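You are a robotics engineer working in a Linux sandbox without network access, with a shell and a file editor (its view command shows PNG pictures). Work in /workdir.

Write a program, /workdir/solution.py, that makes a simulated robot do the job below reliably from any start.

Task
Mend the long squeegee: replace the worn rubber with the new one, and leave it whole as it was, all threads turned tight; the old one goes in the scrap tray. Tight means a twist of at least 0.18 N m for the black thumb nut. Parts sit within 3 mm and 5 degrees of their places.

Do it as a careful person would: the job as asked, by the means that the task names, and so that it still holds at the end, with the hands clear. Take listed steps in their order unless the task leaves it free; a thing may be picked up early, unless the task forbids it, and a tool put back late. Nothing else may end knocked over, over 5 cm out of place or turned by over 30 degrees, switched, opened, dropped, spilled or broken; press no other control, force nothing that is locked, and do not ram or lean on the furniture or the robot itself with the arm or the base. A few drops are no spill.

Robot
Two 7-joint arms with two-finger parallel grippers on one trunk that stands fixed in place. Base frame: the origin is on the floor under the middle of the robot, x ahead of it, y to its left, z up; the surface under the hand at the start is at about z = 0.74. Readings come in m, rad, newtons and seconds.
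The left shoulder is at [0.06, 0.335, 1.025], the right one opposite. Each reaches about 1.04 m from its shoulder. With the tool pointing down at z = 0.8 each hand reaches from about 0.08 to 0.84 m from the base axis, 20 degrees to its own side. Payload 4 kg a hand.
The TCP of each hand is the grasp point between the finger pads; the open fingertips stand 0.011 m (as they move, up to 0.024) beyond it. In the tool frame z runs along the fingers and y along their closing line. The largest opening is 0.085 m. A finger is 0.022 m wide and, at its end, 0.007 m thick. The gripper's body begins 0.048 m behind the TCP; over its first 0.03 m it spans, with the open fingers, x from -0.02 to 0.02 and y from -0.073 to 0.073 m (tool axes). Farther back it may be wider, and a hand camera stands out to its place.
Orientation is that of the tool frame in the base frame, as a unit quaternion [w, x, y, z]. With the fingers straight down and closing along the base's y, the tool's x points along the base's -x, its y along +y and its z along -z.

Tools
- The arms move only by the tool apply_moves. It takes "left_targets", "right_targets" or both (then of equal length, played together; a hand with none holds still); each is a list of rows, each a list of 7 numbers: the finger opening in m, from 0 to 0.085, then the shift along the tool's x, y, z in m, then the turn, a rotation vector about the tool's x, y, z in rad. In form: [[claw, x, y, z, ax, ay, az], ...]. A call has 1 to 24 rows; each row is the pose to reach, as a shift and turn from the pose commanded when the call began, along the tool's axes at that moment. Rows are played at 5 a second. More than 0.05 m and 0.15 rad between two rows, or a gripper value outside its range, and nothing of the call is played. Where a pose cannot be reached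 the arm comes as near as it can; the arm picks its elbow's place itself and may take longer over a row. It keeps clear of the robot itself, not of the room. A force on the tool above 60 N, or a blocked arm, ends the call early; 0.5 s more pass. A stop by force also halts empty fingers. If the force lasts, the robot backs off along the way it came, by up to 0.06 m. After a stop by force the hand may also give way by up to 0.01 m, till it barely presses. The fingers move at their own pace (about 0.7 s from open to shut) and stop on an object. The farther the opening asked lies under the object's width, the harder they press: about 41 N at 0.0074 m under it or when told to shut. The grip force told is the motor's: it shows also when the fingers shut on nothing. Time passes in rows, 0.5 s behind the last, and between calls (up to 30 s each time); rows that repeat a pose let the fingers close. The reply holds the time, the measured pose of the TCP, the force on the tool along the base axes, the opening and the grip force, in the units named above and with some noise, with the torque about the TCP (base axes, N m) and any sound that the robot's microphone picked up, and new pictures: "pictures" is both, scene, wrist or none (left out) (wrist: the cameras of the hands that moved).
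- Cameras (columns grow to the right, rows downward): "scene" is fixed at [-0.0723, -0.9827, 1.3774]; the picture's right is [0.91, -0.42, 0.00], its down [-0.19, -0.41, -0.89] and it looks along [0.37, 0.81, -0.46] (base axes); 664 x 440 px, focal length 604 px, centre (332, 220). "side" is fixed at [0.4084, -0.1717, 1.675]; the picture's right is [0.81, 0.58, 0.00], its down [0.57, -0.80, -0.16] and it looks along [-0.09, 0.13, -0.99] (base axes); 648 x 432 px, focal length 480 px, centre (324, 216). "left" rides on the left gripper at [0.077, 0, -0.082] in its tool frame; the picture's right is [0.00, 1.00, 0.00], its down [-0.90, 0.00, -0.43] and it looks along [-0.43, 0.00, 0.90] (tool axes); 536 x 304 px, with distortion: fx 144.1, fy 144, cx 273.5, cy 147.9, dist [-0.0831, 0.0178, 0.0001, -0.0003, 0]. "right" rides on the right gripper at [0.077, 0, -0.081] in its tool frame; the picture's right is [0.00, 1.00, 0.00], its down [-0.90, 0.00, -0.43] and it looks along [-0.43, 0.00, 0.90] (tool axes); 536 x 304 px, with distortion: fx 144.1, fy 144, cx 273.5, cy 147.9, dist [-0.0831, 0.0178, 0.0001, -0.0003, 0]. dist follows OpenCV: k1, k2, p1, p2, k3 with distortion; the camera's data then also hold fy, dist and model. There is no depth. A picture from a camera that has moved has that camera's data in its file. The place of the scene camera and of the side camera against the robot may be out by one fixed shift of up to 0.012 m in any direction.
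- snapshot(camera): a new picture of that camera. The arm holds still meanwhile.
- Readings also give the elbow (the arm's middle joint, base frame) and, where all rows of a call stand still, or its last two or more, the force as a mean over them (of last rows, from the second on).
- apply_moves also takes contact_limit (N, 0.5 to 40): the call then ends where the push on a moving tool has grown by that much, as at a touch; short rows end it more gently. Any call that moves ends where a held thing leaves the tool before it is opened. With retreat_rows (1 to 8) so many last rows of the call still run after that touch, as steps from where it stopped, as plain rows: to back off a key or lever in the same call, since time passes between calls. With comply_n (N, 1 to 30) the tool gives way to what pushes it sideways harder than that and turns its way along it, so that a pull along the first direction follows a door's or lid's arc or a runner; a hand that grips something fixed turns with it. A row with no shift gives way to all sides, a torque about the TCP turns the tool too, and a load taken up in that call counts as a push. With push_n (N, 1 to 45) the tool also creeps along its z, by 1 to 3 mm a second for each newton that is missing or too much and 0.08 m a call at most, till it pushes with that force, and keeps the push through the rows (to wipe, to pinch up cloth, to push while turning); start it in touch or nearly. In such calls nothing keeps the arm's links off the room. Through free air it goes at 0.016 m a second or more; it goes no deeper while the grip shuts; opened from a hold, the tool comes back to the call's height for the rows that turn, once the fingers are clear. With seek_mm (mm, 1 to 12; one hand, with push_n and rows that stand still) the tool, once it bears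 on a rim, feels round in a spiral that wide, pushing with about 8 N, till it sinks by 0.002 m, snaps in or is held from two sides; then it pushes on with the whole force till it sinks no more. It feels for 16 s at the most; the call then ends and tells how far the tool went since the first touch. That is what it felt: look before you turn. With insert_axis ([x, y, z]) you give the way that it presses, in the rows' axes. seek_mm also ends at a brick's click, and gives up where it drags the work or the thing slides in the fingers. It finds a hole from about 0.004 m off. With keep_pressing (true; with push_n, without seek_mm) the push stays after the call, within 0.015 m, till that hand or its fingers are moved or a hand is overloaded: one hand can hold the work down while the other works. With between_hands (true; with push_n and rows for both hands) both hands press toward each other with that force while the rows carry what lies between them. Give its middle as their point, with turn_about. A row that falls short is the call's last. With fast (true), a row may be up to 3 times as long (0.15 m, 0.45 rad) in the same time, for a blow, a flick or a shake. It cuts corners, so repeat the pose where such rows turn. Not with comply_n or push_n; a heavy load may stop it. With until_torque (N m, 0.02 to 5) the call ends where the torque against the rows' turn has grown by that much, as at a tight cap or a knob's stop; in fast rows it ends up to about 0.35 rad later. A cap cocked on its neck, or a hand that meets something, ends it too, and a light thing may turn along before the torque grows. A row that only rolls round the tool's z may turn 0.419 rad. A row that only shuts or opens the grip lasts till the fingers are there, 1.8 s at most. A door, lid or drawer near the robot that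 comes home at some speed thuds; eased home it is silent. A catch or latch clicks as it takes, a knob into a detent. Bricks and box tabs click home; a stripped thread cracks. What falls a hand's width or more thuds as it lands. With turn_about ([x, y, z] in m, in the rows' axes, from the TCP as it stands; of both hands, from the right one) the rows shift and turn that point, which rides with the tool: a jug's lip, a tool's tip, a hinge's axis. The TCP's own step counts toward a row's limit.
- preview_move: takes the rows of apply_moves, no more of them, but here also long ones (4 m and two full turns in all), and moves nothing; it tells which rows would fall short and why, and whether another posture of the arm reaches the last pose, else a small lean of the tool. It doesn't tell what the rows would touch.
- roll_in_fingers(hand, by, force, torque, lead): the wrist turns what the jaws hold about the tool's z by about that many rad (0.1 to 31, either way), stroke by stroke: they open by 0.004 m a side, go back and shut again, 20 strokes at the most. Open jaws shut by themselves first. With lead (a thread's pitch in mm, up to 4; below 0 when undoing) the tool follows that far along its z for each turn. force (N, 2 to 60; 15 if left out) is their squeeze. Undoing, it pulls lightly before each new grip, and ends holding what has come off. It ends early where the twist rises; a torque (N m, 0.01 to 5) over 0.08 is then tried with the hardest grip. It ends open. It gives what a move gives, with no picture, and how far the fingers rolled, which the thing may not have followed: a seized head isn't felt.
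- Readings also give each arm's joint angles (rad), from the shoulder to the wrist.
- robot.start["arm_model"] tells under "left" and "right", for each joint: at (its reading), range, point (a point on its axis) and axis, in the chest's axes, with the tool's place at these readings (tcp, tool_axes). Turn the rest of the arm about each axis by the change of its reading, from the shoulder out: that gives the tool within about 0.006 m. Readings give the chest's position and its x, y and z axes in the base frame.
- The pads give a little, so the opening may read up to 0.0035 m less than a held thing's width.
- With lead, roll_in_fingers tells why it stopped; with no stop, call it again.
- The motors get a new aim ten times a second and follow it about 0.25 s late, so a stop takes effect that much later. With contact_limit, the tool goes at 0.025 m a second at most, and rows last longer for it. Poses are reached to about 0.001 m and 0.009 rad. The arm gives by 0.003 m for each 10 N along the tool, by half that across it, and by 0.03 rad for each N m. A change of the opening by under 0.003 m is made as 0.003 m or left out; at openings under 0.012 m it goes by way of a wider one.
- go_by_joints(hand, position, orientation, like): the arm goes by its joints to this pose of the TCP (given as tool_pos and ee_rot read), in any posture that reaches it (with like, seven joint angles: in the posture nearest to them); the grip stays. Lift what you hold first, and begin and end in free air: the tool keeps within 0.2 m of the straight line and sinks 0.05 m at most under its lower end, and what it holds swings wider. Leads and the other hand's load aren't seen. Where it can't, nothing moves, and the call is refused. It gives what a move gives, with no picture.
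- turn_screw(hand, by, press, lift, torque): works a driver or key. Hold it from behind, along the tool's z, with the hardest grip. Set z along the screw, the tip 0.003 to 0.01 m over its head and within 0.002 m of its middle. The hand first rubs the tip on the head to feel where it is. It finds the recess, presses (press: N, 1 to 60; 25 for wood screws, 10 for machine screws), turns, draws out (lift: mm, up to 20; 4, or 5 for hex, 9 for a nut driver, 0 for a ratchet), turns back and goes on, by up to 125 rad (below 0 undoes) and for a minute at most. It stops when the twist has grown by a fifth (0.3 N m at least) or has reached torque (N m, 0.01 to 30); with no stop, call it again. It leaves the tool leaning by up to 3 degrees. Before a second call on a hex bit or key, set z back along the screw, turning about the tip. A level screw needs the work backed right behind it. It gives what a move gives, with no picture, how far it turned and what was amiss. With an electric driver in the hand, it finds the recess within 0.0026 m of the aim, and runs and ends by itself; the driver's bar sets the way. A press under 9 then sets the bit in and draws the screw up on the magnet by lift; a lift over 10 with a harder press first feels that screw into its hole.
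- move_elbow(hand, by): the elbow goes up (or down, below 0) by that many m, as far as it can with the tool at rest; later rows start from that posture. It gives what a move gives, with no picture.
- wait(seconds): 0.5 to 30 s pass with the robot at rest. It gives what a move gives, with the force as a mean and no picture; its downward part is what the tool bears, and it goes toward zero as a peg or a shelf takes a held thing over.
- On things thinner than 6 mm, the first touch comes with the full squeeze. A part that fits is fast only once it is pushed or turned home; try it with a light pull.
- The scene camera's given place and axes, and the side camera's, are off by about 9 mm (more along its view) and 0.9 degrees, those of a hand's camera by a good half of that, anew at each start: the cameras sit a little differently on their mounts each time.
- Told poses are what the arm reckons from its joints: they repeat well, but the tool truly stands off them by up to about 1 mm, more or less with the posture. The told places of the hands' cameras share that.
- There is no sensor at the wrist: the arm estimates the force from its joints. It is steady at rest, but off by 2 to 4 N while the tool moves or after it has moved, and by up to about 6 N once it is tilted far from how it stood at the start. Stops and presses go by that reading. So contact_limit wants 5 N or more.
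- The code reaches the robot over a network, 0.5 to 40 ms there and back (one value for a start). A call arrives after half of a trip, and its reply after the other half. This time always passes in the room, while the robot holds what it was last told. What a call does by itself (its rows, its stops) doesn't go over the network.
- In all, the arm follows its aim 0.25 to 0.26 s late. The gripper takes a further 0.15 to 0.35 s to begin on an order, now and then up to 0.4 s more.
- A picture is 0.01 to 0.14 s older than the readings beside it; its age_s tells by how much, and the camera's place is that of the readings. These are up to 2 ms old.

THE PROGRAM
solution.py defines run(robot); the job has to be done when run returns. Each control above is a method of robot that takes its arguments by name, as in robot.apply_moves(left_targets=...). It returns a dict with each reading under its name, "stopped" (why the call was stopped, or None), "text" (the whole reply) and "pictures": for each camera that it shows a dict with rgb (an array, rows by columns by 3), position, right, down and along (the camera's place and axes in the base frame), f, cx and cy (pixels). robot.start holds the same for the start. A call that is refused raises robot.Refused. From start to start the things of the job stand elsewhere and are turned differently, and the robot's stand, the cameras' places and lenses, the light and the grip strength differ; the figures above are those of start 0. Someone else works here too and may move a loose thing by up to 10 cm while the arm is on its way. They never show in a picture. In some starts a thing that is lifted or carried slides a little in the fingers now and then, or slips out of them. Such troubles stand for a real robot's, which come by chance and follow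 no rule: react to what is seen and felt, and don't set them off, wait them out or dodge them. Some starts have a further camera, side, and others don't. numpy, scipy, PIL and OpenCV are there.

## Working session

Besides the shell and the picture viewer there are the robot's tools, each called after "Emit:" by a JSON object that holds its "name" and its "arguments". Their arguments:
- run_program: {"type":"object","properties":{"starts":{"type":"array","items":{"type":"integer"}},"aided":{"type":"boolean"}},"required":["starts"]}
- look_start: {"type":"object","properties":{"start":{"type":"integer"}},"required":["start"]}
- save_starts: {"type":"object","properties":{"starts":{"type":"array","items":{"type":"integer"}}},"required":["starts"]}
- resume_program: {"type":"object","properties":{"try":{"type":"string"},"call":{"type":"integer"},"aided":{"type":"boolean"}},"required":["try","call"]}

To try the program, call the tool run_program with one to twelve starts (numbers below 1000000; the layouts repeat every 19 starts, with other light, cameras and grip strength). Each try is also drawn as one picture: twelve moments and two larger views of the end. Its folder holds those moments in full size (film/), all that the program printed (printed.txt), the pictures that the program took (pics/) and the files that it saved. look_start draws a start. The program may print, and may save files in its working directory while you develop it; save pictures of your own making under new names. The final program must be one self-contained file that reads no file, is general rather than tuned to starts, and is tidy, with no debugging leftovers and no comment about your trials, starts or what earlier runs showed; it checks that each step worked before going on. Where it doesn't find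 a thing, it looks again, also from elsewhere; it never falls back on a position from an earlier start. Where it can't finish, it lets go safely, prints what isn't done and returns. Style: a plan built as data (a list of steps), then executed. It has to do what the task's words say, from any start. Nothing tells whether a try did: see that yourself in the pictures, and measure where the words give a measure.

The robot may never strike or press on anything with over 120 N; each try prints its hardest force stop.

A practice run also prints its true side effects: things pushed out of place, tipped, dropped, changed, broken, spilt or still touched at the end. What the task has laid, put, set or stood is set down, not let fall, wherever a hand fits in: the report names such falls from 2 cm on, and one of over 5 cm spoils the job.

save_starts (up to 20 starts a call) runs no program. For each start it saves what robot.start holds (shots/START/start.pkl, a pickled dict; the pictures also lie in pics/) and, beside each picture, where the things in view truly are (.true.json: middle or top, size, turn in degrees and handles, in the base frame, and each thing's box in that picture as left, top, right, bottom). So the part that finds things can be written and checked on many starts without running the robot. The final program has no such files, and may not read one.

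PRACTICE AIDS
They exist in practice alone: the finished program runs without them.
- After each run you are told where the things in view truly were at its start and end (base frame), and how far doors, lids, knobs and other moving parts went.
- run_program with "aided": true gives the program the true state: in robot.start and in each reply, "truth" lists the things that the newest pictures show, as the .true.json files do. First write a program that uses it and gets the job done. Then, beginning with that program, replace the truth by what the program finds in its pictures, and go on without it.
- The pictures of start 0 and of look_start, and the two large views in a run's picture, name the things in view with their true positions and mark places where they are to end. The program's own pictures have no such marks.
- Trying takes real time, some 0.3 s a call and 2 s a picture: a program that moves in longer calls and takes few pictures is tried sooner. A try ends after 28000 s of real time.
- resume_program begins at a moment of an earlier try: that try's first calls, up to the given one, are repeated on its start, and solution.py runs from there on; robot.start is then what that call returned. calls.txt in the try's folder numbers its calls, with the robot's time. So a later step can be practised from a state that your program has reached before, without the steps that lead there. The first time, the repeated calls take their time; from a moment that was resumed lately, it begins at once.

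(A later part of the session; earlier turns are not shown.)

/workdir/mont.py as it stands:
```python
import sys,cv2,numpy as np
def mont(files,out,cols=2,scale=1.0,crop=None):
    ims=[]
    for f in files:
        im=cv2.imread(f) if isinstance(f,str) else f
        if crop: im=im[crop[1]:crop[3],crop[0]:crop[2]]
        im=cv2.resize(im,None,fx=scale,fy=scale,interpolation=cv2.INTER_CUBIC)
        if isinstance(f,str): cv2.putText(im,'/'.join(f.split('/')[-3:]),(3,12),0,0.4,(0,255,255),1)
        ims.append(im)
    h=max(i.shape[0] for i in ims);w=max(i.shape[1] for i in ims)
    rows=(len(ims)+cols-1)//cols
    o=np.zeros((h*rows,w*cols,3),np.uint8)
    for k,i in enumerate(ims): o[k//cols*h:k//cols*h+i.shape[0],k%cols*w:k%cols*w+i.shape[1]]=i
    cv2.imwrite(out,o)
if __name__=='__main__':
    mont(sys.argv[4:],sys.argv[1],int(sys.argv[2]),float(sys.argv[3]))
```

```bash
cd /workdir; sed 's/ q \[.*\] stop/ stop/' runs/003_start0/printed.txt | head -24; cd runs/003_start0/pics; ls *.png; python3 ../../../mont.py /workdir/v/a.png 2 1.8 $(ls *right.png | tail -4)
```

```text
roll t 166.2 p [0.4783, -0.06, 0.8134] rv [-0.96  0.36 59.23] F [-0.6, 1.4, 1.6] T [-0.31, -0.26, -0.04] w 0.0387 g 0.2 stop None
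    | fingers rolled: -12.566
    | strokes: 5
[([0.479, 0.01, 0.786], -90.0, 0), ([0.479, -0.06, 0.791], 59.0, 0), ([0.479, -0.13, 0.786], -90.0, 0)]
roll t 235.0 p [0.4796, -0.0582, 0.8206] rv [ 0.12  0.36 59.18] F [1.2, 0.6, 2.8] T [-0.1, 0.04, 0.12] w 0.0259 g 40.9 stop it has come off its thread and is still held
    | fingers rolled: -12.566
    | strokes: 5
    | stopped: it has come off its thread and is still held
[([0.48, 0.01, 0.786], -90.0, 0), ([0.48, -0.06, 0.798], 59.0, 2), ([0.48, -0.13, 0.786], -90.0, 0)]
up t 236.2 p [0.4794, -0.0588, 0.8508] rv [ 0.12  0.36 59.18] F [-1.5, 1.4, 2.1] T [-0.32, -0.29, 0.1] w 0.0259 g 24.3 stop None
    | right joints allow a turn about the tool's z of: [6.283, -0.349]
[([0.48, 0.01, 0.786], -90.0, 0), ([0.48, -0.06, 0.828], 59.0, 2), ([0.48, -0.13, 0.786], -90.0, 0)]
up t 238.4 p [0.4796, -0.0585, 0.8713] rv [ 0.46 -0.11  0.11] F [-1.9, 1.5, 1.6] T [-0.33, -0.32, 0.0] w 0.0259 g 25.4 stop None
    | right joints allow a turn about the tool's z of: [6.283, -1.396]
(0, 0, 0) t 239.1 p [0.4794, -0.0583, 0.8705] rv [0.23 0.   0.23] F [0.1, 1.3, 0.2] T [-0.29, -0.06, 0.03] w 0.0259 g 25.3 stop None
(0, 0, 0) t 239.8 p [0.4794, -0.0583, 0.8705] rv [0.23 0.   0.23] F [0.2, 1.3, 0.2] T [-0.3, -0.04, 0.01] w 0.0259 g 25.2 stop None
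(0.001, 0, 0) t 240.5 p [0.4783, -0.0588, 0.8706] rv [0.34 0.   0.23] F [-0.1, 0.3, 2.8] T [-0.13, -0.04, -0.03] w 0.0259 g 25.3 stop None
(0.001, 0, 0) t 241.2 p [0.4772, -0.0581, 0.8706] rv [0.23 0.   0.23] F [0.0, 0.4, 2.1] T [-0.12, -0.01, 0.01] w 0.0259 g 25.7 stop None
(0.001, 0, 0) t 241.9 p [0.4766, -0.0578, 0.8706] rv [0.23 0.   0.23] F [0.3, 0.3, 2.0] T [-0.15, 0.06, 0.02] w 0.0259 g 24.6 stop None
(-0.001, 0, 0) t 242.6 p [0.4773, -0.0584, 0.8707] rv [0.23 0.   0.23] F [-0.3, 1.6, 1.2] T [-0.35, -0.05, 0.03] w 0.0259 g 25.2 stop None
(-0.001, 0, 0) t 243.3 p [0.4784, -0.0587, 0.8704] rv [0.23 0.11 0.23] F [-0.2, 0.2, 1.6] T [-0.17, 0.0, 0.02] w 0.0259 g 25.7 stop None
(-0.001, 0, 0) t 244.0 p [0.4796, -0.0581, 0.8702] rv [0.23 0.11 0.23] F [-0.3, 0.7, 1.4] T [-0.23, -0.05, 0.0] w 0.0259 g 25.3 stop None
(0, 0.0005, 0) t 244.7 p [0.4796, -0.0581, 0.8705] rv [0.23 0.   0.23] F [-0.3, 0.6, 1.3] T [-0.24, -0.05, 0.01] w 0.0259 g 25.4 stop None
(0, 0.0005, 0) t 245.4 p [0.4796, -0.0581, 0.8705] rv [0.23 0.   0.23] F [-0.3, 0.8, 1.3] T [-0.26, -0.04, 0.01] w 0.0259 g 24.6 stop None
020_right.png
021_side.png
024_right.png
025_side.png
026_right.png
026_scene.png
027_right.png
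027_scene.png
```

View /workdir/v/a.png

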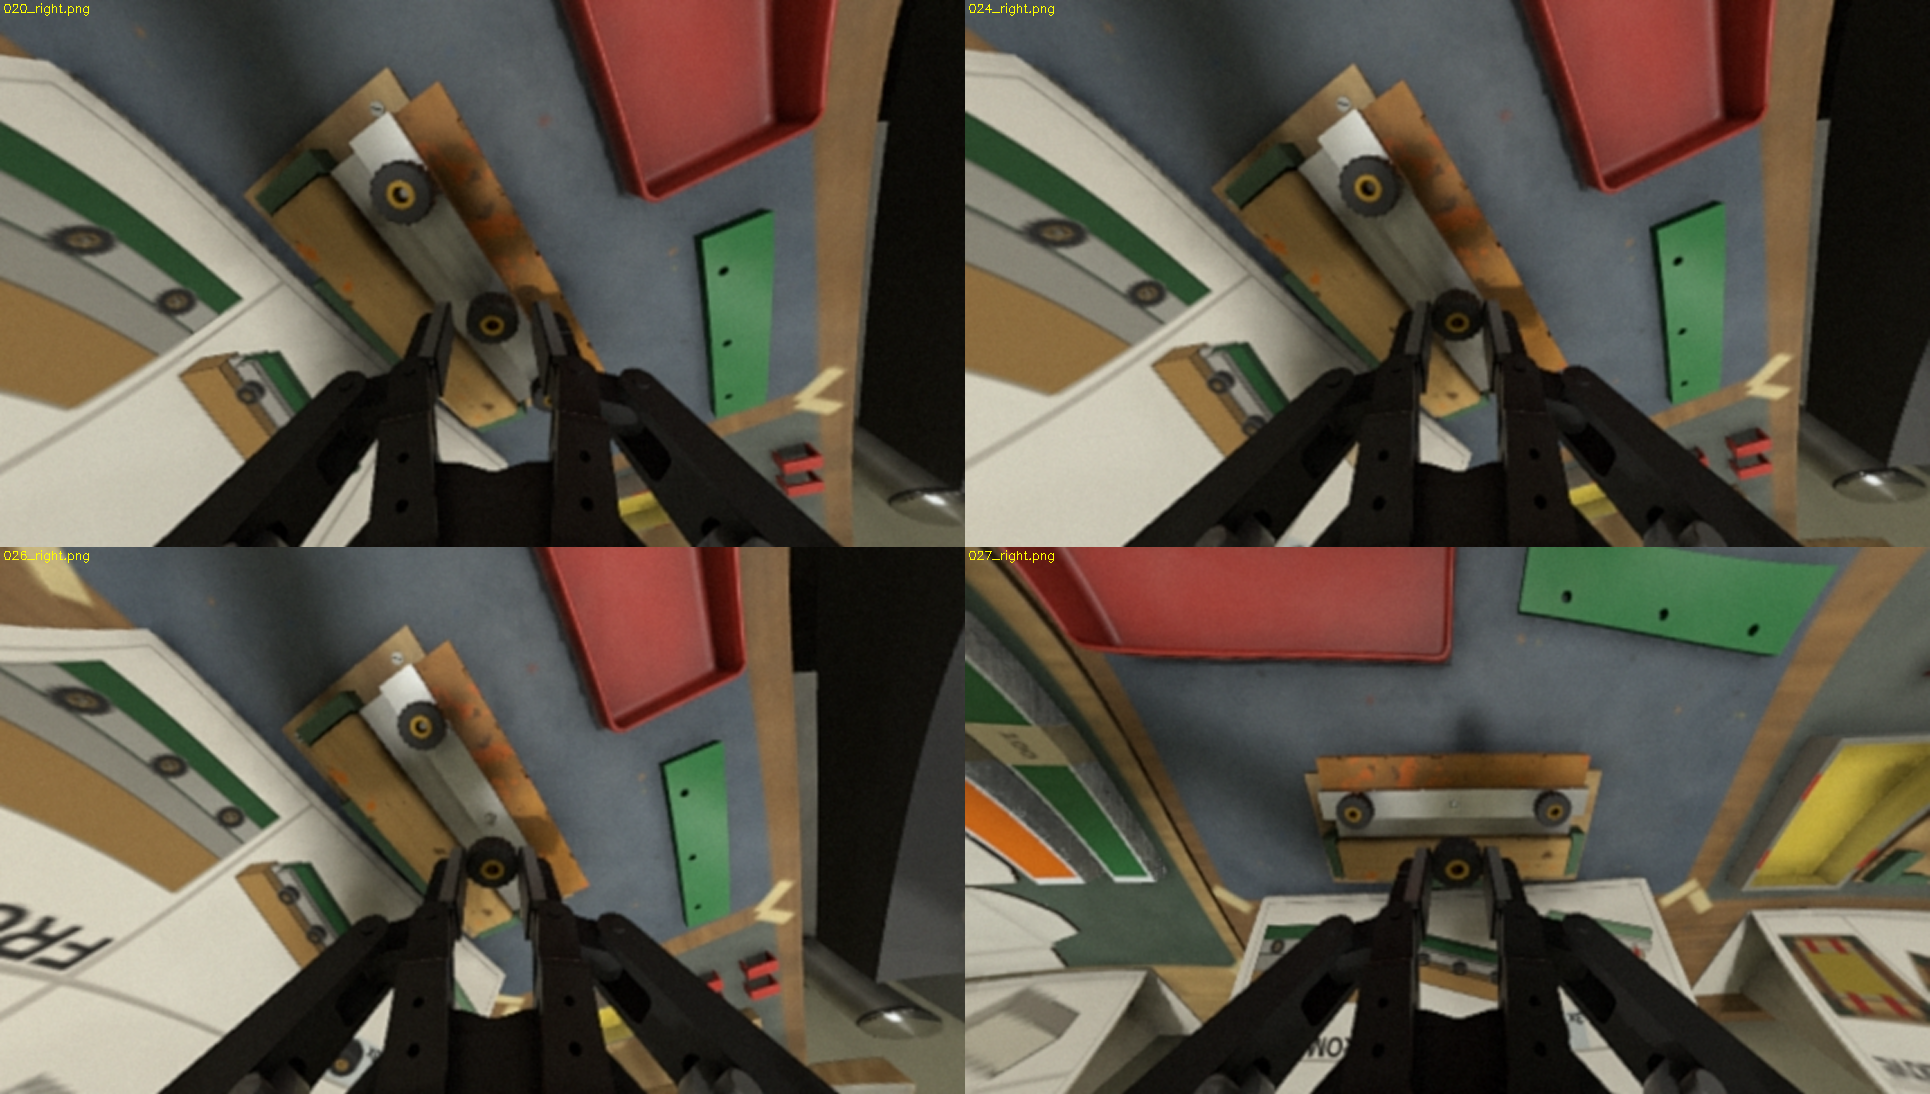

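```bash
cd /workdir; cat > xlib.py <<'E'
import numpy as np, pickle, cv2, time
from scipy.spatial.transform import Rotation as Rot
DOWN=np.diag([-1.,1.,-1.])
def Rz(a): return Rot.from_rotvec([0,0,a]).as_matrix()
def q2R(q): return Rot.from_quat([q[1],q[2],q[3],q[0]]).as_matrix()
class Arm:
    def __init__(s,robot,side):
        s.r=robot;s.side=side;s.last=robot.start;s.w=robot.start[side+'_width']; s.w=min(s.w,0.085); s.sync()
    def sync(s): s.cp=s.p; s.cR=s.R
    @property
    def p(s): return np.array(s.last[s.side+'_tool_pos'])
    @property
    def R(s): return q2R(s.last[s.side+'_ee_rot'])
    @property
    def width(s): return s.last[s.side+'_width']
    def show(s,tag):
        l=s.last;k=s.side
        e=Rot.from_matrix(s.R@DOWN.T).as_euler('zxy',degrees=True)
        print(tag,'t',l['clock'],'p',l[k+'_tool_pos'],'e',np.round(e,1),'F',l[k+'_force'],'Tz',l[k+'_ft_torque'][2],'w',l[k+'_width'],'g',l[k+'_grasp_force'],'q7',l[k+'_joint angles'][6],'stop',l['stopped'])
        for ln in s.last['text'].split('\n'):
            if not ln.startswith(('left_','right_','clock','chest','right joints','left joints','stopped')): print('    |',ln[:600])
    def go(s,p=None,yaw=None,w=None,step=0.04,R=None,hold=0,**kw):
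        p0,R0=s.cp,s.cR
        p=p0 if p is None else np.array(p,float)
        if R is None: R=R0 if yaw is None else Rz(np.radians(yaw))@DOWN
        if w is not None: s.w=w
        d=R0.T@(p-p0); rv=Rot.from_matrix(R0.T@R).as_rotvec()
        n=int(max(1,np.ceil(np.linalg.norm(d)/step),np.ceil(np.linalg.norm(rv)/0.14)))
        n=min(n,24-hold)
        rows=[[s.w,*(d*k/n),*(rv*k/n)] for k in range(1,n+1)]
        rows+=[rows[-1]]*hold
        s.last=s.r.apply_moves(**{s.side+'_targets':[[float(x) for x in r] for r in rows]},**kw)
        if s.last['stopped'] or 'push_n' in kw or 'comply_n' in kw: s.sync()
        else:
            s.cp=p+0.3*(s.p-p); s.cR=Rot.from_rotvec(0.3*Rot.from_matrix(s.R@R.T).as_rotvec()).as_matrix()@R
        return s.last
    def call(s,name,**kw):
        s.last=getattr(s.r,name)(**kw); s.sync(); return s.last
def find(tr,name): return [t for t in tr if t['name']==name]
def tell(robot,*names):
    tr=robot.snapshot(camera='side')['truth']
    print('   TRUE',[(t['name'][:5],t['centre'],t['yaw'],t['tilt']) for t in tr if any(n in t['name'] for n in names) and 'leaflet' not in t['name']]); return tr
E
cat xlib.py > solution.py; cat >> solution.py <<'E'
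def run(robot):
    t0=time.time()
    A=Arm(robot,'right'); A.w=0.0
    def park(x,y):
        A.go([A.p[0],A.p[1],0.84],0)
        A.go([x,y,0.84],0); A.go([x,y,0.78],0); A.show('over')
        A.go([x,y,0.755],0,step=0.002,contact_limit=6); A.show('touch')
        A.go(w=0.04,hold=3);A.go([x,y,0.84],0,pictures='wrist')
    park(0.50,-0.24)
    for y,py in((0.01,0.45),(-0.13,0.55)):
        A.go([0.48,y,0.84],0,w=0.04);A.go([0.48,y,0.805],0,hold=1);A.show('at')
        for i in range(5):
            r=A.call('roll_in_fingers',hand='right',by=-31,force=30,lead=-1.25);A.show('roll')
            if r['stopped']: break
        A.w=0; park(py,-0.24)
        print('real',time.time()-t0)
    tell(robot,'nut','bar','squee')
    A.go([0.48,-0.06,0.84],-90,w=0.045,pictures='wrist')
    A.go([0.48,-0.06,0.81],-90,w=0.0,pictures='wrist',hold=3)
    A.go([0.48,-0.025,0.815],-90)
    A.go([0.48,-0.025,0.79],-90,step=0.002,contact_limit=6);A.show('touch bar top .779 closed')
    A.go([0.48,-0.025,0.82],-90)
    A.go([0.48,-0.06,0.82],-90,w=0.036,hold=2)
    A.go([0.48,-0.06,0.78],-90,step=0.002,contact_limit=6,pictures='wrist');A.show('touch rubber top .771 w36')
E
```

```text
(no output)
```

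Emit:
{"name": "resume_program", "arguments": {"try": "runs/003_start0", "call": 22, "aided": true}}

```text
start 0: the program ran to its end; ended at 739 s after 38 calls; force stops 0; side effects: sq worn is still touched; picture: runs/004_start0/film.png
truly, at the start (base frame, m): new rubber middle [0.341, 0.087, 0.744], turned -96.0 degrees; clamp bar middle [0.48, -0.06, 0.775], turned -90.0 degrees; black thumb nut middle [0.48, 0.01, 0.786], turned -90.0 degrees; black thumb nut middle [0.48, -0.06, 0.786], turned -90.0 degrees; black thumb nut middle [0.48, -0.13, 0.786], turned -90.0 degrees; worn rubber middle [0.469, -0.06, 0.766], turned -90.0 degrees; scrap top [0.334, -0.181, 0.744], turned -93.0 degrees; long squeegee middle [0.513, -0.06, 0.768], turned -90.0 degrees; squeegee leaflet middle [0.692, -0.059, 0.873], turned -87.0 degrees; scrap tray middle [0.334, -0.181, 0.752], turned -93.0 degrees; green bundle middle [0.465, -0.4, 0.748], turned 0.0 degrees; yellow mesh panel middle [0.515, 0.313, 0.75], turned 0.0 degrees; red frame clip middle [0.374, 0.315, 0.748], turned -90.0 degrees; orange bundle middle [0.465, -0.475, 0.748], turned 0.0 degrees; red frame clip middle [0.306, 0.315, 0.748], turned -90.0 degrees; red frame clip middle [0.374, 0.375, 0.748], turned -90.0 degrees
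truly, at the end (base frame, m): new rubber middle [0.341, 0.087, 0.744], turned -96.0 degrees; clamp bar middle [0.48, -0.059, 0.776], turned -90.0 degrees; black thumb nut middle [0.452, -0.241, 0.747], turned -89.0 degrees; black thumb nut middle [0.499, -0.241, 0.747], turned 0.0 degrees; black thumb nut middle [0.552, -0.24, 0.747], turned -91.0 degrees; worn rubber middle [0.469, -0.06, 0.767], turned -90.0 degrees; scrap top [0.334, -0.181, 0.744], turned -93.0 degrees; long squeegee middle [0.514, -0.06, 0.768], turned -90.0 degrees; scrap tray middle [0.334, -0.181, 0.752], turned -93.0 degrees; squeegee leaflet middle [0.692, -0.059, 0.873], turned -87.0 degrees; red frame clip middle [0.374, 0.315, 0.748], turned -90.0 degrees; red frame clip middle [0.374, 0.375, 0.748], turned -90.0 degrees; yellow mesh panel middle [0.515, 0.313, 0.75], turned 0.0 degrees; red frame clip middle [0.306, 0.315, 0.748], turned -90.0 degrees; red frame clip middle [0.306, 0.375, 0.748], turned -90.0 degrees; corner pin middle [0.335, 0.469, 0.76], turned -90.0 degrees
 2
over t 483.4 p [0.4499, -0.2403, 0.7793] e [0.  0.1 0.1] F [-2.0, 1.7, 0.9] Tz 0.03 w 0.0259 g 41.4 q7 2.203 stop None
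touch t 485.6 p [0.4497, -0.2404, 0.7675] e [-0.1  0.1  0.1] F [0.0, 0.3, 2.9] Tz 0.11 w 0.0259 g 40.1 q7 2.18 stop stopped in row 9 (right hand): the force on the tool changed by as much as was asked; the commanded pose now lies on the row's line, as far along as the tool got
real 370.4272692203522
at t 491.8 p [0.4802, -0.1293, 0.8053] e [ 0.1 -0.3 -0. ] F [1.1, 0.9, 1.2] Tz 0.07 w 0.0397 g 0.1 q7 2.107 stop None
roll t 555.1 p [0.4795, -0.1297, 0.8074] e [49.8  0.6  0.1] F [1.3, 0.7, 3.9] Tz -0.12 w 0.0387 g 0.0 q7 2.817 stop None
    | fingers rolled: -10.315
    | strokes: 5
roll t 624.8 p [0.4788, -0.1304, 0.8112] e [49.4 -0.1 -0. ] F [2.4, 2.4, 1.1] Tz 0.16 w 0.0387 g 0.1 q7 2.798 stop None
    | fingers rolled: -12.566
    | strokes: 5
roll t 696.1 p [0.4797, -0.1293, 0.8146] e [59.6  0.1  0.6] F [-1.5, 3.2, 2.6] Tz 0.12 w 0.0387 g 0.0 q7 2.967 stop None
    | fingers rolled: -12.741
    | strokes: 5
roll t 715.3 p [0.479, -0.1301, 0.8202] e [49.7  0.   0.8] F [0.0, 0.8, 2.0] Tz 0.05 w 0.0259 g 41.0 q7 2.827 stop it has come off its thread and is still held
    | fingers rolled: -2.967
    | strokes: 2
over t 719.4 p [0.5506, -0.2395, 0.7802] e [ 0.  -0.2 -0.3] F [-1.4, 1.4, 3.2] Tz -0.03 w 0.0259 g 40.8 q7 2.33 stop None
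touch t 721.7 p [0.5503, -0.239, 0.7698] e [0.  0.  0.2] F [-1.1, 0.8, 2.8] Tz -0.06 w 0.0259 g 41.1 q7 2.33 stop stopped in row 9 (right hand): the force on the tool changed by as much as was asked; the commanded pose now lies on the row's line, as far along as the tool got
real 738.3917245864868
   TRUE [('clamp', [0.48, -0.06, 0.775], -90.0, 0), ('black', [0.452, -0.241, 0.747], -89.0, 0), ('black', [0.499, -0.241, 0.747], 0.0, 0), ('black', [0.552, -0.24, 0.747], -91.0, 0), ('long ', [0.513, -0.06, 0.768], -90.0, 0)]
touch bar top .779 closed t 732.8 p [0.4797, -0.025, 0.8017] e [-90.    0.1  -0.1] F [-0.3, 2.4, 3.9] Tz -0.04 w 0.0 g 29.5 q7 0.654 stop stopped in row 11 (right hand): the force on the tool changed by as much as was asked; the commanded pose now lies on the row's line, as far along as the tool got
touch rubber top .771 w36 t 738.7 p [0.4797, -0.0597, 0.792] e [-90.    0.    0.2] F [0.2, 1.1, 5.8] Tz 0.05 w 0.036 g 0.3 q7 0.693 stop stopped in row 18 (right hand): the force on the tool changed by as much as was asked; the commanded pose now lies on the row's line, as far along as the tool got
```

```bash
cd /workdir; cat runs/004_start0/printed.txt; tail -5 runs/004_start0/calls.txt; head -24 runs/004_start0/calls.txt | tail -13
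```

```text
over t 243.4 p [0.5, -0.2401, 0.7801] e [ 0.1 -0.1 -0. ] F [0.0, 0.7, 3.2] Tz -0.02 w 0.0259 g 39.5 q7 2.269 stop None
touch t 245.5 p [0.4997, -0.2408, 0.7706] e [ 0.  -0.1  0. ] F [-2.2, 1.1, 3.8] Tz 0.08 w 0.0259 g 40.1 q7 2.257 stop stopped in row 8 (right hand): the force on the tool changed by as much as was asked; the commanded pose now lies on the row's line, as far along as the tool got
at t 251.9 p [0.481, 0.0102, 0.8056] e [0.  0.1 0. ] F [1.0, 1.9, 2.9] Tz 0.03 w 0.0397 g 0.0 q7 1.962 stop None
roll t 315.8 p [0.4786, 0.0097, 0.8075] e [60.1 -0.3  0.2] F [0.3, 1.4, 2.4] Tz 0.06 w 0.0387 g 0.1 q7 2.887 stop None
    | fingers rolled: -10.489
    | strokes: 5
roll t 387.5 p [0.4782, 0.0094, 0.8094] e [59.8 -1.2 -0.5] F [-0.5, 0.3, 3.4] Tz 0.14 w 0.0387 g 0.0 q7 2.873 stop None
    | fingers rolled: -12.566
    | strokes: 5
roll t 458.9 p [0.4786, 0.0115, 0.8115] e [59.3 -0.2 -0.1] F [-0.2, 0.8, 0.8] Tz 0.02 w 0.0387 g 0.1 q7 2.878 stop None
    | fingers rolled: -12.566
    | strokes: 5
roll t 478.5 p [0.4795, 0.0105, 0.8169] e [59.1 -0.1 -0.2] F [1.5, 0.5, 2.2] Tz 0.1 w 0.0259 g 40.6 q7 2.88 stop it has come off its thread and is still held
    | fingers rolled: -3.142
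    | strokes: 2
over t 483.4 p [0.4499, -0.2403, 0.7793] e [0.  0.1 0.1] F [-2.0, 1.7, 0.9] Tz 0.03 w 0.0259 g 41.4 q7 2.203 stop None
touch t 485.6 p [0.4497, -0.2404, 0.7675] e [-0.1  0.1  0.1] F [0.0, 0.3, 2.9] Tz 0.11 w 0.0259 g 40.1 q7 2.18 stop stopped in row 9 (right hand): the force on the tool changed by as much as was asked; the commanded pose now lies on the row's line, as far along as the tool got
real 370.4272692203522
at t 491.8 p [0.4802, -0.1293, 0.8053] e [ 0.1 -0.3 -0. ] F [1.1, 0.9, 1.2] Tz 0.07 w 0.0397 g 0.1 q7 2.107 stop None
roll t 555.1 p [0.4795, -0.1297, 0.8074] e [49.8  0.6  0.1] F [1.3, 0.7, 3.9] Tz -0.12 w 0.0387 g 0.0 q7 2.817 stop None
    | fingers rolled: -10.315
    | strokes: 5
roll t 624.8 p [0.4788, -0.1304, 0.8112] e [49.4 -0.1 -0. ] F [2.4, 2.4, 1.1] Tz 0.16 w 0.0387 g 0.1 q7 2.798 stop None
    | fingers rolled: -12.566
    | strokes: 5
roll t 696.1 p [0.4797, -0.1293, 0.8146] e [59.6  0.1  0.6] F [-1.5, 3.2, 2.6] Tz 0.12 w 0.0387 g 0.0 q7 2.967 stop None
    | fingers rolled: -12.741
    | strokes: 5
roll t 715.3 p [0.479, -0.1301, 0.8202] e [49.7  0.   0.8] F [0.0, 0.8, 2.0] Tz 0.05 w 0.0259 g 41.0 q7 2.827 stop it has come off its thread and is still held
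    | fingers rolled: -2.967
    | strokes: 2
over t 719.4 p [0.5506, -0.2395, 0.7802] e [ 0.  -0.2 -0.3] F [-1.4, 1.4, 3.2] Tz -0.03 w 0.0259 g 40.8 q7 2.33 stop None
touch t 721.7 p [0.5503, -0.239, 0.7698] e [0.  0.  0.2] F [-1.1, 0.8, 2.8] Tz -0.06 w 0.0259 g 41.1 q7 2.33 stop stopped in row 9 (right hand): the force on the tool changed by as much as was asked; the commanded pose now lies on the row's line, as far along as the tool got
real 738.3917245864868
   TRUE [('clamp', [0.48, -0.06, 0.775], -90.0, 0), ('black', [0.452, -0.241, 0.747], -89.0, 0), ('black', [0.499, -0.241, 0.747], 0.0, 0), ('black', [0.552, -0.24, 0.747], -91.0, 0), ('long ', [0.513, -0.06, 0.768], -90.0, 0)]
touch bar top .779 closed t 732.8 p [0.4797, -0.025, 0.8017] e [-90.    0.1  -0.1] F [-0.3, 2.4, 3.9] Tz -0.04 w 0.0 g 29.5 q7 0.654 stop stopped in row 11 (right hand): the force on the tool changed by as much as was asked; the commanded pose now lies on the row's line, as far along as the tool got
touch rubber top .771 w36 t 738.7 p [0.4797, -0.0597, 0.792] e [-90.    0.    0.2] F [0.2, 1.1, 5.8] Tz 0.05 w 0.036 g 0.3 q7 0.693 stop stopped in row 18 (right hand): the force on the tool changed by as much as was asked; the commanded pose now lies on the row's line, as far along as the tool got
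56 730.2 s apply_moves
57 732.8 s apply_moves
58 733.5 s apply_moves
59 734.6 s apply_moves
60 738.7 s apply_moves
12 94.9 s roll_in_fingers
13 166.2 s roll_in_fingers
14 166.2 s snapshot
15 166.2 s snapshot
16 235.0 s roll_in_fingers
17 235.0 s snapshot
18 235.0 s snapshot
19 236.2 s apply_moves
20 238.4 s apply_moves
21 239.1 s apply_moves
22 239.8 s apply_moves
23 241.0 s apply_moves
24 242.5 s apply_moves
```

```bash
cd /workdir; cat >> xlib.py <<'E'
def rows_call(A,rows,**kw):
    A.last=A.r.apply_moves(**{A.side+'_targets':[[float(x) for x in r] for r in rows]},**kw); return A.last
def twist(A,deg,dz,w,pre=None,post=None,rate=0.41,**kw):
    a=-np.radians(deg); n=int(np.ceil(abs(a)/rate))
    rows=[]
    if pre is not None: rows.append([pre,0,0,0,0,0,0])
    rows+=[[w,0,0,-dz*k/n,0,0,a*k/n] for k in range(1,n+1)]
    if post is not None: rows.append([post,0,0,-dz,0,0,a])
    rows_call(A,rows,**kw); A.w=w if post is None else post
    if A.last['stopped']: A.sync()
    else:
        A.cp=A.cp+A.cR@[0,0,-dz]; A.cR=A.cR@Rz(a)
E
cat xlib.py > solution.py; cat >> solution.py <<'E'
def run(robot):
    t0=time.time(); print('wall',t0)
    tr=robot.start['truth']
    nuts=sorted([t['centre'] for t in find(tr,'black thumb nut')],key=lambda c:c[1])
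    A=Arm(robot,'right'); L=Arm(robot,'left')
    L.go([0.36,0.52,1.0]); L.show('L')
    c=np.array(nuts[1])
    A.go([c[0],c[1],0.97],0,hold=1,pictures='wrist')
    A.go([c[0]+0.03,c[1],0.83],0,hold=1,pictures='wrist')
    A.go([c[0],c[1]-0.03,0.82],-90,hold=1,pictures='wrist')
    A.go([c[0]-0.03,c[1],0.83],-180,hold=1,pictures='wrist')
    A.go([c[0],c[1]+0.03,0.82],-270,hold=1,pictures='wrist'); A.show('270')
    A.go([c[0],c[1],0.82],-290,w=0.036,hold=1); A.show('290')
    A.go([c[0],c[1],0.8035],-290,hold=1); A.show('down')
    A.go(w=0.0);A.show('shut')
    for i in range(6):
        twist(A,3,0,0.0); A.show('loosen')
    twist(A,322,0.001,0.0,post=0.036);A.show('stroke')
    for i in range(5):
        twist(A,-340,0,0.036,**({'fast':True,'rate':0.44} if i==0 else {}));A.show('back')
        twist(A,340,0.001,0.0,pre=0.0,post=0.036);A.show('stroke')
        tell(robot,'nut','squee')
    twist(A,-340,0,0.036);A.show('back')
    twist(A,340,0.001,0.0,pre=0.0);A.show('stroke')
    tell(robot,'nut','squee')
    A.go(A.cp+[0,0,0.006],hold=2,pictures='wrist');A.show('lift')
    tell(robot,'nut','squee')
    print('real',time.time()-t0)
E
```

```text
(no output)
```

Emit:
{"name": "run_program", "arguments": {"starts": [0,8], "aided": true}}

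```text
start 0: the program ran to its end; ended at 101 s after 36 calls; force stops 0; side effects: sq nut1 is still touched; picture: runs/005_start0/film.png
truly, at the start (base frame, m): new rubber middle [0.341, 0.087, 0.744], turned -96.0 degrees; clamp bar middle [0.48, -0.06, 0.775], turned -90.0 degrees; black thumb nut middle [0.48, 0.01, 0.786], turned -90.0 degrees; black thumb nut middle [0.48, -0.06, 0.786], turned -90.0 degrees; black thumb nut middle [0.48, -0.13, 0.786], turned -90.0 degrees; worn rubber middle [0.469, -0.06, 0.766], turned -90.0 degrees; scrap top [0.334, -0.181, 0.744], turned -93.0 degrees; long squeegee middle [0.513, -0.06, 0.768], turned -90.0 degrees; squeegee leaflet middle [0.692, -0.059, 0.873], turned -87.0 degrees; scrap tray middle [0.334, -0.181, 0.752], turned -93.0 degrees; green bundle middle [0.465, -0.4, 0.748], turned 0.0 degrees; yellow mesh panel middle [0.515, 0.313, 0.75], turned 0.0 degrees; red frame clip middle [0.374, 0.315, 0.748], turned -90.0 degrees; orange bundle middle [0.465, -0.475, 0.748], turned 0.0 degrees; red frame clip middle [0.306, 0.315, 0.748], turned -90.0 degrees; red frame clip middle [0.374, 0.375, 0.748], turned -90.0 degrees
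truly, at the end (base frame, m): new rubber middle [0.341, 0.087, 0.744], turned -96.0 degrees; clamp bar middle [0.481, -0.06, 0.775], turned -90.0 degrees; black thumb nut middle [0.481, 0.01, 0.786], turned -90.0 degrees; black thumb nut middle [0.481, -0.06, 0.799], turned 120.0 degrees; black thumb nut middle [0.481, -0.13, 0.786], turned -90.0 degrees; worn rubber middle [0.47, -0.06, 0.766], turned -90.0 degrees; scrap top [0.334, -0.181, 0.744], turned -93.0 degrees; long squeegee middle [0.514, -0.06, 0.768], turned -90.0 degrees; squeegee leaflet middle [0.692, -0.059, 0.873], turned -87.0 degrees; scrap tray middle [0.334, -0.181, 0.752], turned -93.0 degrees; corner pin middle [0.335, 0.513, 0.76], turned -90.0 degrees; corner pin middle [0.335, 0.469, 0.76], turned -90.0 degrees; red frame clip middle [0.374, 0.375, 0.748], turned -90.0 degrees; red frame clip middle [0.306, 0.375, 0.748], turned -90.0 degrees; red frame clip middle [0.374, 0.315, 0.748], turned -90.0 degrees; red frame clip middle [0.306, 0.315, 0.748], turned -90.0 degrees
), ('long ', [0.513, -0.06, 0.768], -90.0, 0)]
back t 46.5 p [0.4798, -0.0595, 0.8059] e [69.6  0.3  0. ] F [-0.3, 0.8, 2.7] Tz -0.03 w 0.0355 g 0.0 q7 -1.674 stop None
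stroke t 53.1 p [0.4798, -0.0601, 0.8065] e [50.1  0.1  0. ] F [2.2, 0.2, 4.4] Tz 0.04 w 0.036 g 0.0 q7 2.576 stop None
   TRUE [('black', [0.48, 0.009, 0.786], -90.0, 0), ('black', [0.48, -0.061, 0.789], -150.0, 0), ('black', [0.481, -0.131, 0.786], -90.0, 0), ('long ', [0.513, -0.06, 0.768], -90.0, 0)]
back t 58.3 p [0.4798, -0.0591, 0.8067] e [69.9 -0.1  0.1] F [-1.7, 1.2, 2.1] Tz 0.02 w 0.036 g 0.1 q7 -1.642 stop None
stroke t 64.8 p [0.4798, -0.06, 0.8081] e [50.1  0.   0. ] F [0.8, 1.6, 2.0] Tz 0.02 w 0.0368 g 0.0 q7 2.517 stop None
   TRUE [('black', [0.48, 0.009, 0.786], -90.0, 0), ('black', [0.48, -0.061, 0.79], -170.0, 0), ('black', [0.481, -0.131, 0.786], -90.0, 0), ('long ', [0.513, -0.06, 0.768], -90.0, 0)]
back t 70.0 p [0.4796, -0.0592, 0.8079] e [69.9 -0.1  0.1] F [0.2, 0.6, 1.6] Tz -0.07 w 0.0368 g 0.2 q7 -1.792 stop None
stroke t 76.8 p [0.4795, -0.0599, 0.8086] e [49.9 -0.1 -0. ] F [0.8, 1.4, 2.8] Tz -0.05 w 0.036 g 0.1 q7 2.546 stop None
   TRUE [('black', [0.481, 0.01, 0.786], -90.0, 0), ('black', [0.481, -0.06, 0.791], 165.0, 0), ('black', [0.481, -0.13, 0.786], -90.0, 0), ('long ', [0.514, -0.06, 0.768], -90.0, 0)]
back t 82.2 p [0.4798, -0.0595, 0.8086] e [69.9 -0.1  0.1] F [-1.2, 1.4, 1.5] Tz -0.06 w 0.036 g 0.0 q7 -1.665 stop None
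stroke t 88.6 p [0.4797, -0.0602, 0.8096] e [50.1 -0.   0.1] F [0.4, -0.3, 0.1] Tz -0.02 w 0.0355 g 0.1 q7 2.543 stop None
   TRUE [('black', [0.48, 0.01, 0.786], -90.0, 0), ('black', [0.48, -0.06, 0.792], 145.0, 0), ('black', [0.481, -0.13, 0.786], -90.0, 0), ('long ', [0.513, -0.06, 0.768], -90.0, 0)]
back t 93.9 p [0.4793, -0.0596, 0.8096] e [70.   0.2 -0. ] F [0.6, 1.8, 3.5] Tz 0.04 w 0.0355 g 0.1 q7 -1.738 stop None
stroke t 99.8 p [0.48, -0.06, 0.811] e [50.4  0.   0.3] F [-0.7, 2.4, 2.4] Tz 0.06 w 0.0243 g 40.7 q7 2.602 stop None
   TRUE [('black', [0.481, 0.01, 0.786], -90.0, 0), ('black', [0.481, -0.06, 0.794], 120.0, 0), ('black', [0.481, -0.13, 0.786], -90.0, 0), ('long ', [0.514, -0.06, 0.768], -90.0, 0)]
lift t 101.0 p [0.4801, -0.06, 0.8163] e [50.2 -0.2  0.2] F [-0.5, 1.2, 1.8] Tz 0.0 w 0.0243 g 40.9 q7 2.604 stop None
   TRUE [('black', [0.481, 0.01, 0.786], -90.0, 0), ('black', [0.481, -0.06, 0.799], 120.0, 0), ('black', [0.481, -0.13, 0.786], -90.0, 0), ('long ', [0.514, -0.06, 0.768], -90.0, 0)]
real 159.74508237838745

start 8: the program ran to its end; ended at 103 s after 36 calls; force stops 0; side effects: sq nut1 is still touched; picture: runs/005_start8/film.png
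truly, at the start (base frame, m): new rubber middle [0.417, 0.129, 0.744], turned 129.0 degrees; clamp bar middle [0.53, -0.01, 0.775], turned -90.0 degrees; black thumb nut middle [0.53, 0.06, 0.786], turned -90.0 degrees; black thumb nut middle [0.53, -0.01, 0.786], turned -90.0 degrees; black thumb nut middle [0.53, -0.08, 0.786], turned -90.0 degrees; worn rubber middle [0.519, -0.01, 0.766], turned -90.0 degrees; scrap top [0.387, -0.132, 0.744], turned -98.0 degrees; green bundle middle [0.515, -0.35, 0.748], turned 0.0 degrees; scrap tray middle [0.387, -0.132, 0.752], turned -98.0 degrees; yellow mesh panel middle [0.565, 0.363, 0.75], turned 0.0 degrees; orange bundle middle [0.515, -0.425, 0.748], turned 0.0 degrees; red frame clip middle [0.424, 0.365, 0.748], turned -90.0 degrees; long squeegee middle [0.563, -0.01, 0.768], turned -90.0 degrees; red frame clip middle [0.356, 0.365, 0.748], turned -90.0 degrees; red frame clip middle [0.424, 0.425, 0.748], turned -90.0 degrees; squeegee leaflet middle [0.768, -0.007, 0.873], turned -82.0 degrees
truly, at the end (base frame, m): new rubber middle [0.417, 0.129, 0.744], turned 129.0 degrees; clamp bar middle [0.531, -0.01, 0.775], turned -90.0 degrees; black thumb nut middle [0.531, 0.06, 0.786], turned -90.0 degrees; black thumb nut middle [0.531, -0.011, 0.799], turned 119.0 degrees; black thumb nut middle [0.531, -0.08, 0.786], turned -90.0 degrees; worn rubber middle [0.52, -0.01, 0.766], turned -90.0 degrees; scrap top [0.387, -0.132, 0.744], turned -98.0 degrees; long squeegee middle [0.564, -0.01, 0.768], turned -90.0 degrees; scrap tray middle [0.387, -0.132, 0.752], turned -98.0 degrees; squeegee leaflet middle [0.768, -0.007, 0.873], turned -82.0 degrees; corner pin middle [0.385, 0.519, 0.76], turned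 -90.0 degrees; corner pin middle [0.385, 0.563, 0.76], turned -90.0 degrees; red frame clip middle [0.356, 0.425, 0.748], turned -90.0 degrees; red frame clip middle [0.424, 0.425, 0.748], turned -90.0 degrees; red frame clip middle [0.356, 0.365, 0.748], turned -90.0 degrees; red frame clip middle [0.424, 0.365, 0.748], turned -90.0 degrees
, 0.768], -90.0, 0)]
back t 47.2 p [0.5301, -0.0101, 0.8057] e [70.  -0.1 -0.1] F [-1.1, -1.0, 1.8] Tz -0.02 w 0.0364 g 0.0 q7 -1.939 stop None
stroke t 53.8 p [0.5299, -0.0103, 0.8062] e [50.1  0.  -0.1] F [-0.7, -1.5, 2.3] Tz -0.02 w 0.036 g 0.1 q7 2.669 stop None
   TRUE [('black', [0.531, 0.06, 0.786], -90.0, 0), ('black', [0.531, -0.01, 0.789], -152.0, 0), ('black', [0.531, -0.08, 0.786], -90.0, 0), ('long ', [0.564, -0.01, 0.768], -90.0, 0)]
back t 59.4 p [0.5304, -0.0093, 0.8064] e [69.9 -0.  -0.2] F [-0.5, -1.7, 2.1] Tz -0.01 w 0.036 g 0.0 q7 -1.819 stop None
stroke t 65.9 p [0.5302, -0.0101, 0.8074] e [50.  -0.1 -0. ] F [-0.1, -0.7, 1.0] Tz 0.1 w 0.0364 g 0.1 q7 2.7 stop None
   TRUE [('black', [0.53, 0.059, 0.786], -90.0, 0), ('black', [0.53, -0.011, 0.79], -172.0, 0), ('black', [0.531, -0.081, 0.786], -90.0, 0), ('long ', [0.563, -0.01, 0.768], -90.0, 0)]
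back t 71.4 p [0.53, -0.0095, 0.8072] e [70.  -0.2 -0.1] F [-1.0, -0.4, -0.2] Tz -0.09 w 0.0364 g 0.1 q7 -1.848 stop None
stroke t 78.2 p [0.5303, -0.0099, 0.8086] e [49.9 -0.1 -0.2] F [-0.7, -0.7, 1.5] Tz -0.08 w 0.036 g 0.0 q7 2.676 stop None
   TRUE [('black', [0.53, 0.059, 0.786], -90.0, 0), ('black', [0.53, -0.011, 0.791], 164.0, 0), ('black', [0.531, -0.081, 0.786], -90.0, 0), ('long ', [0.563, -0.01, 0.768], -90.0, 0)]
back t 83.6 p [0.5299, -0.0097, 0.8083] e [69.9 -0.  -0.2] F [-0.1, -1.2, 1.2] Tz -0.07 w 0.036 g 0.0 q7 -1.881 stop None
stroke t 90.2 p [0.53, -0.0101, 0.8091] e [50.1 -0.  -0.3] F [0.0, -0.8, 0.8] Tz -0.04 w 0.0364 g 0.1 q7 2.663 stop None
   TRUE [('black', [0.53, 0.059, 0.786], -90.0, 0), ('black', [0.53, -0.011, 0.792], 143.0, 0), ('black', [0.531, -0.081, 0.786], -90.0, 0), ('long ', [0.563, -0.01, 0.768], -90.0, 0)]
back t 95.7 p [0.5303, -0.0097, 0.8092] e [70.  -0.  -0.2] F [-1.6, -1.1, 1.8] Tz -0.09 w 0.0364 g 0.1 q7 -1.871 stop None
stroke t 101.9 p [0.5305, -0.0098, 0.8097] e [50.2 -0.  -0.3] F [0.3, 0.0, 1.0] Tz 0.04 w 0.0241 g 41.9 q7 2.705 stop None
   TRUE [('black', [0.531, 0.06, 0.786], -90.0, 0), ('black', [0.531, -0.011, 0.793], 119.0, 0), ('black', [0.531, -0.08, 0.786], -90.0, 0), ('long ', [0.564, -0.01, 0.768], -90.0, 0)]
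lift t 103.0 p [0.5307, -0.0097, 0.8161] e [50.1 -0.2 -0.2] F [0.4, -1.6, 0.0] Tz -0.06 w 0.0241 g 42.7 q7 2.709 stop None
   TRUE [('black', [0.531, 0.06, 0.786], -90.0, 0), ('black', [0.531, -0.011, 0.799], 119.0, 1), ('black', [0.531, -0.08, 0.786], -90.0, 0), ('long ', [0.564, -0.01, 0.768], -90.0, 0)]
real 171.21992897987366
```

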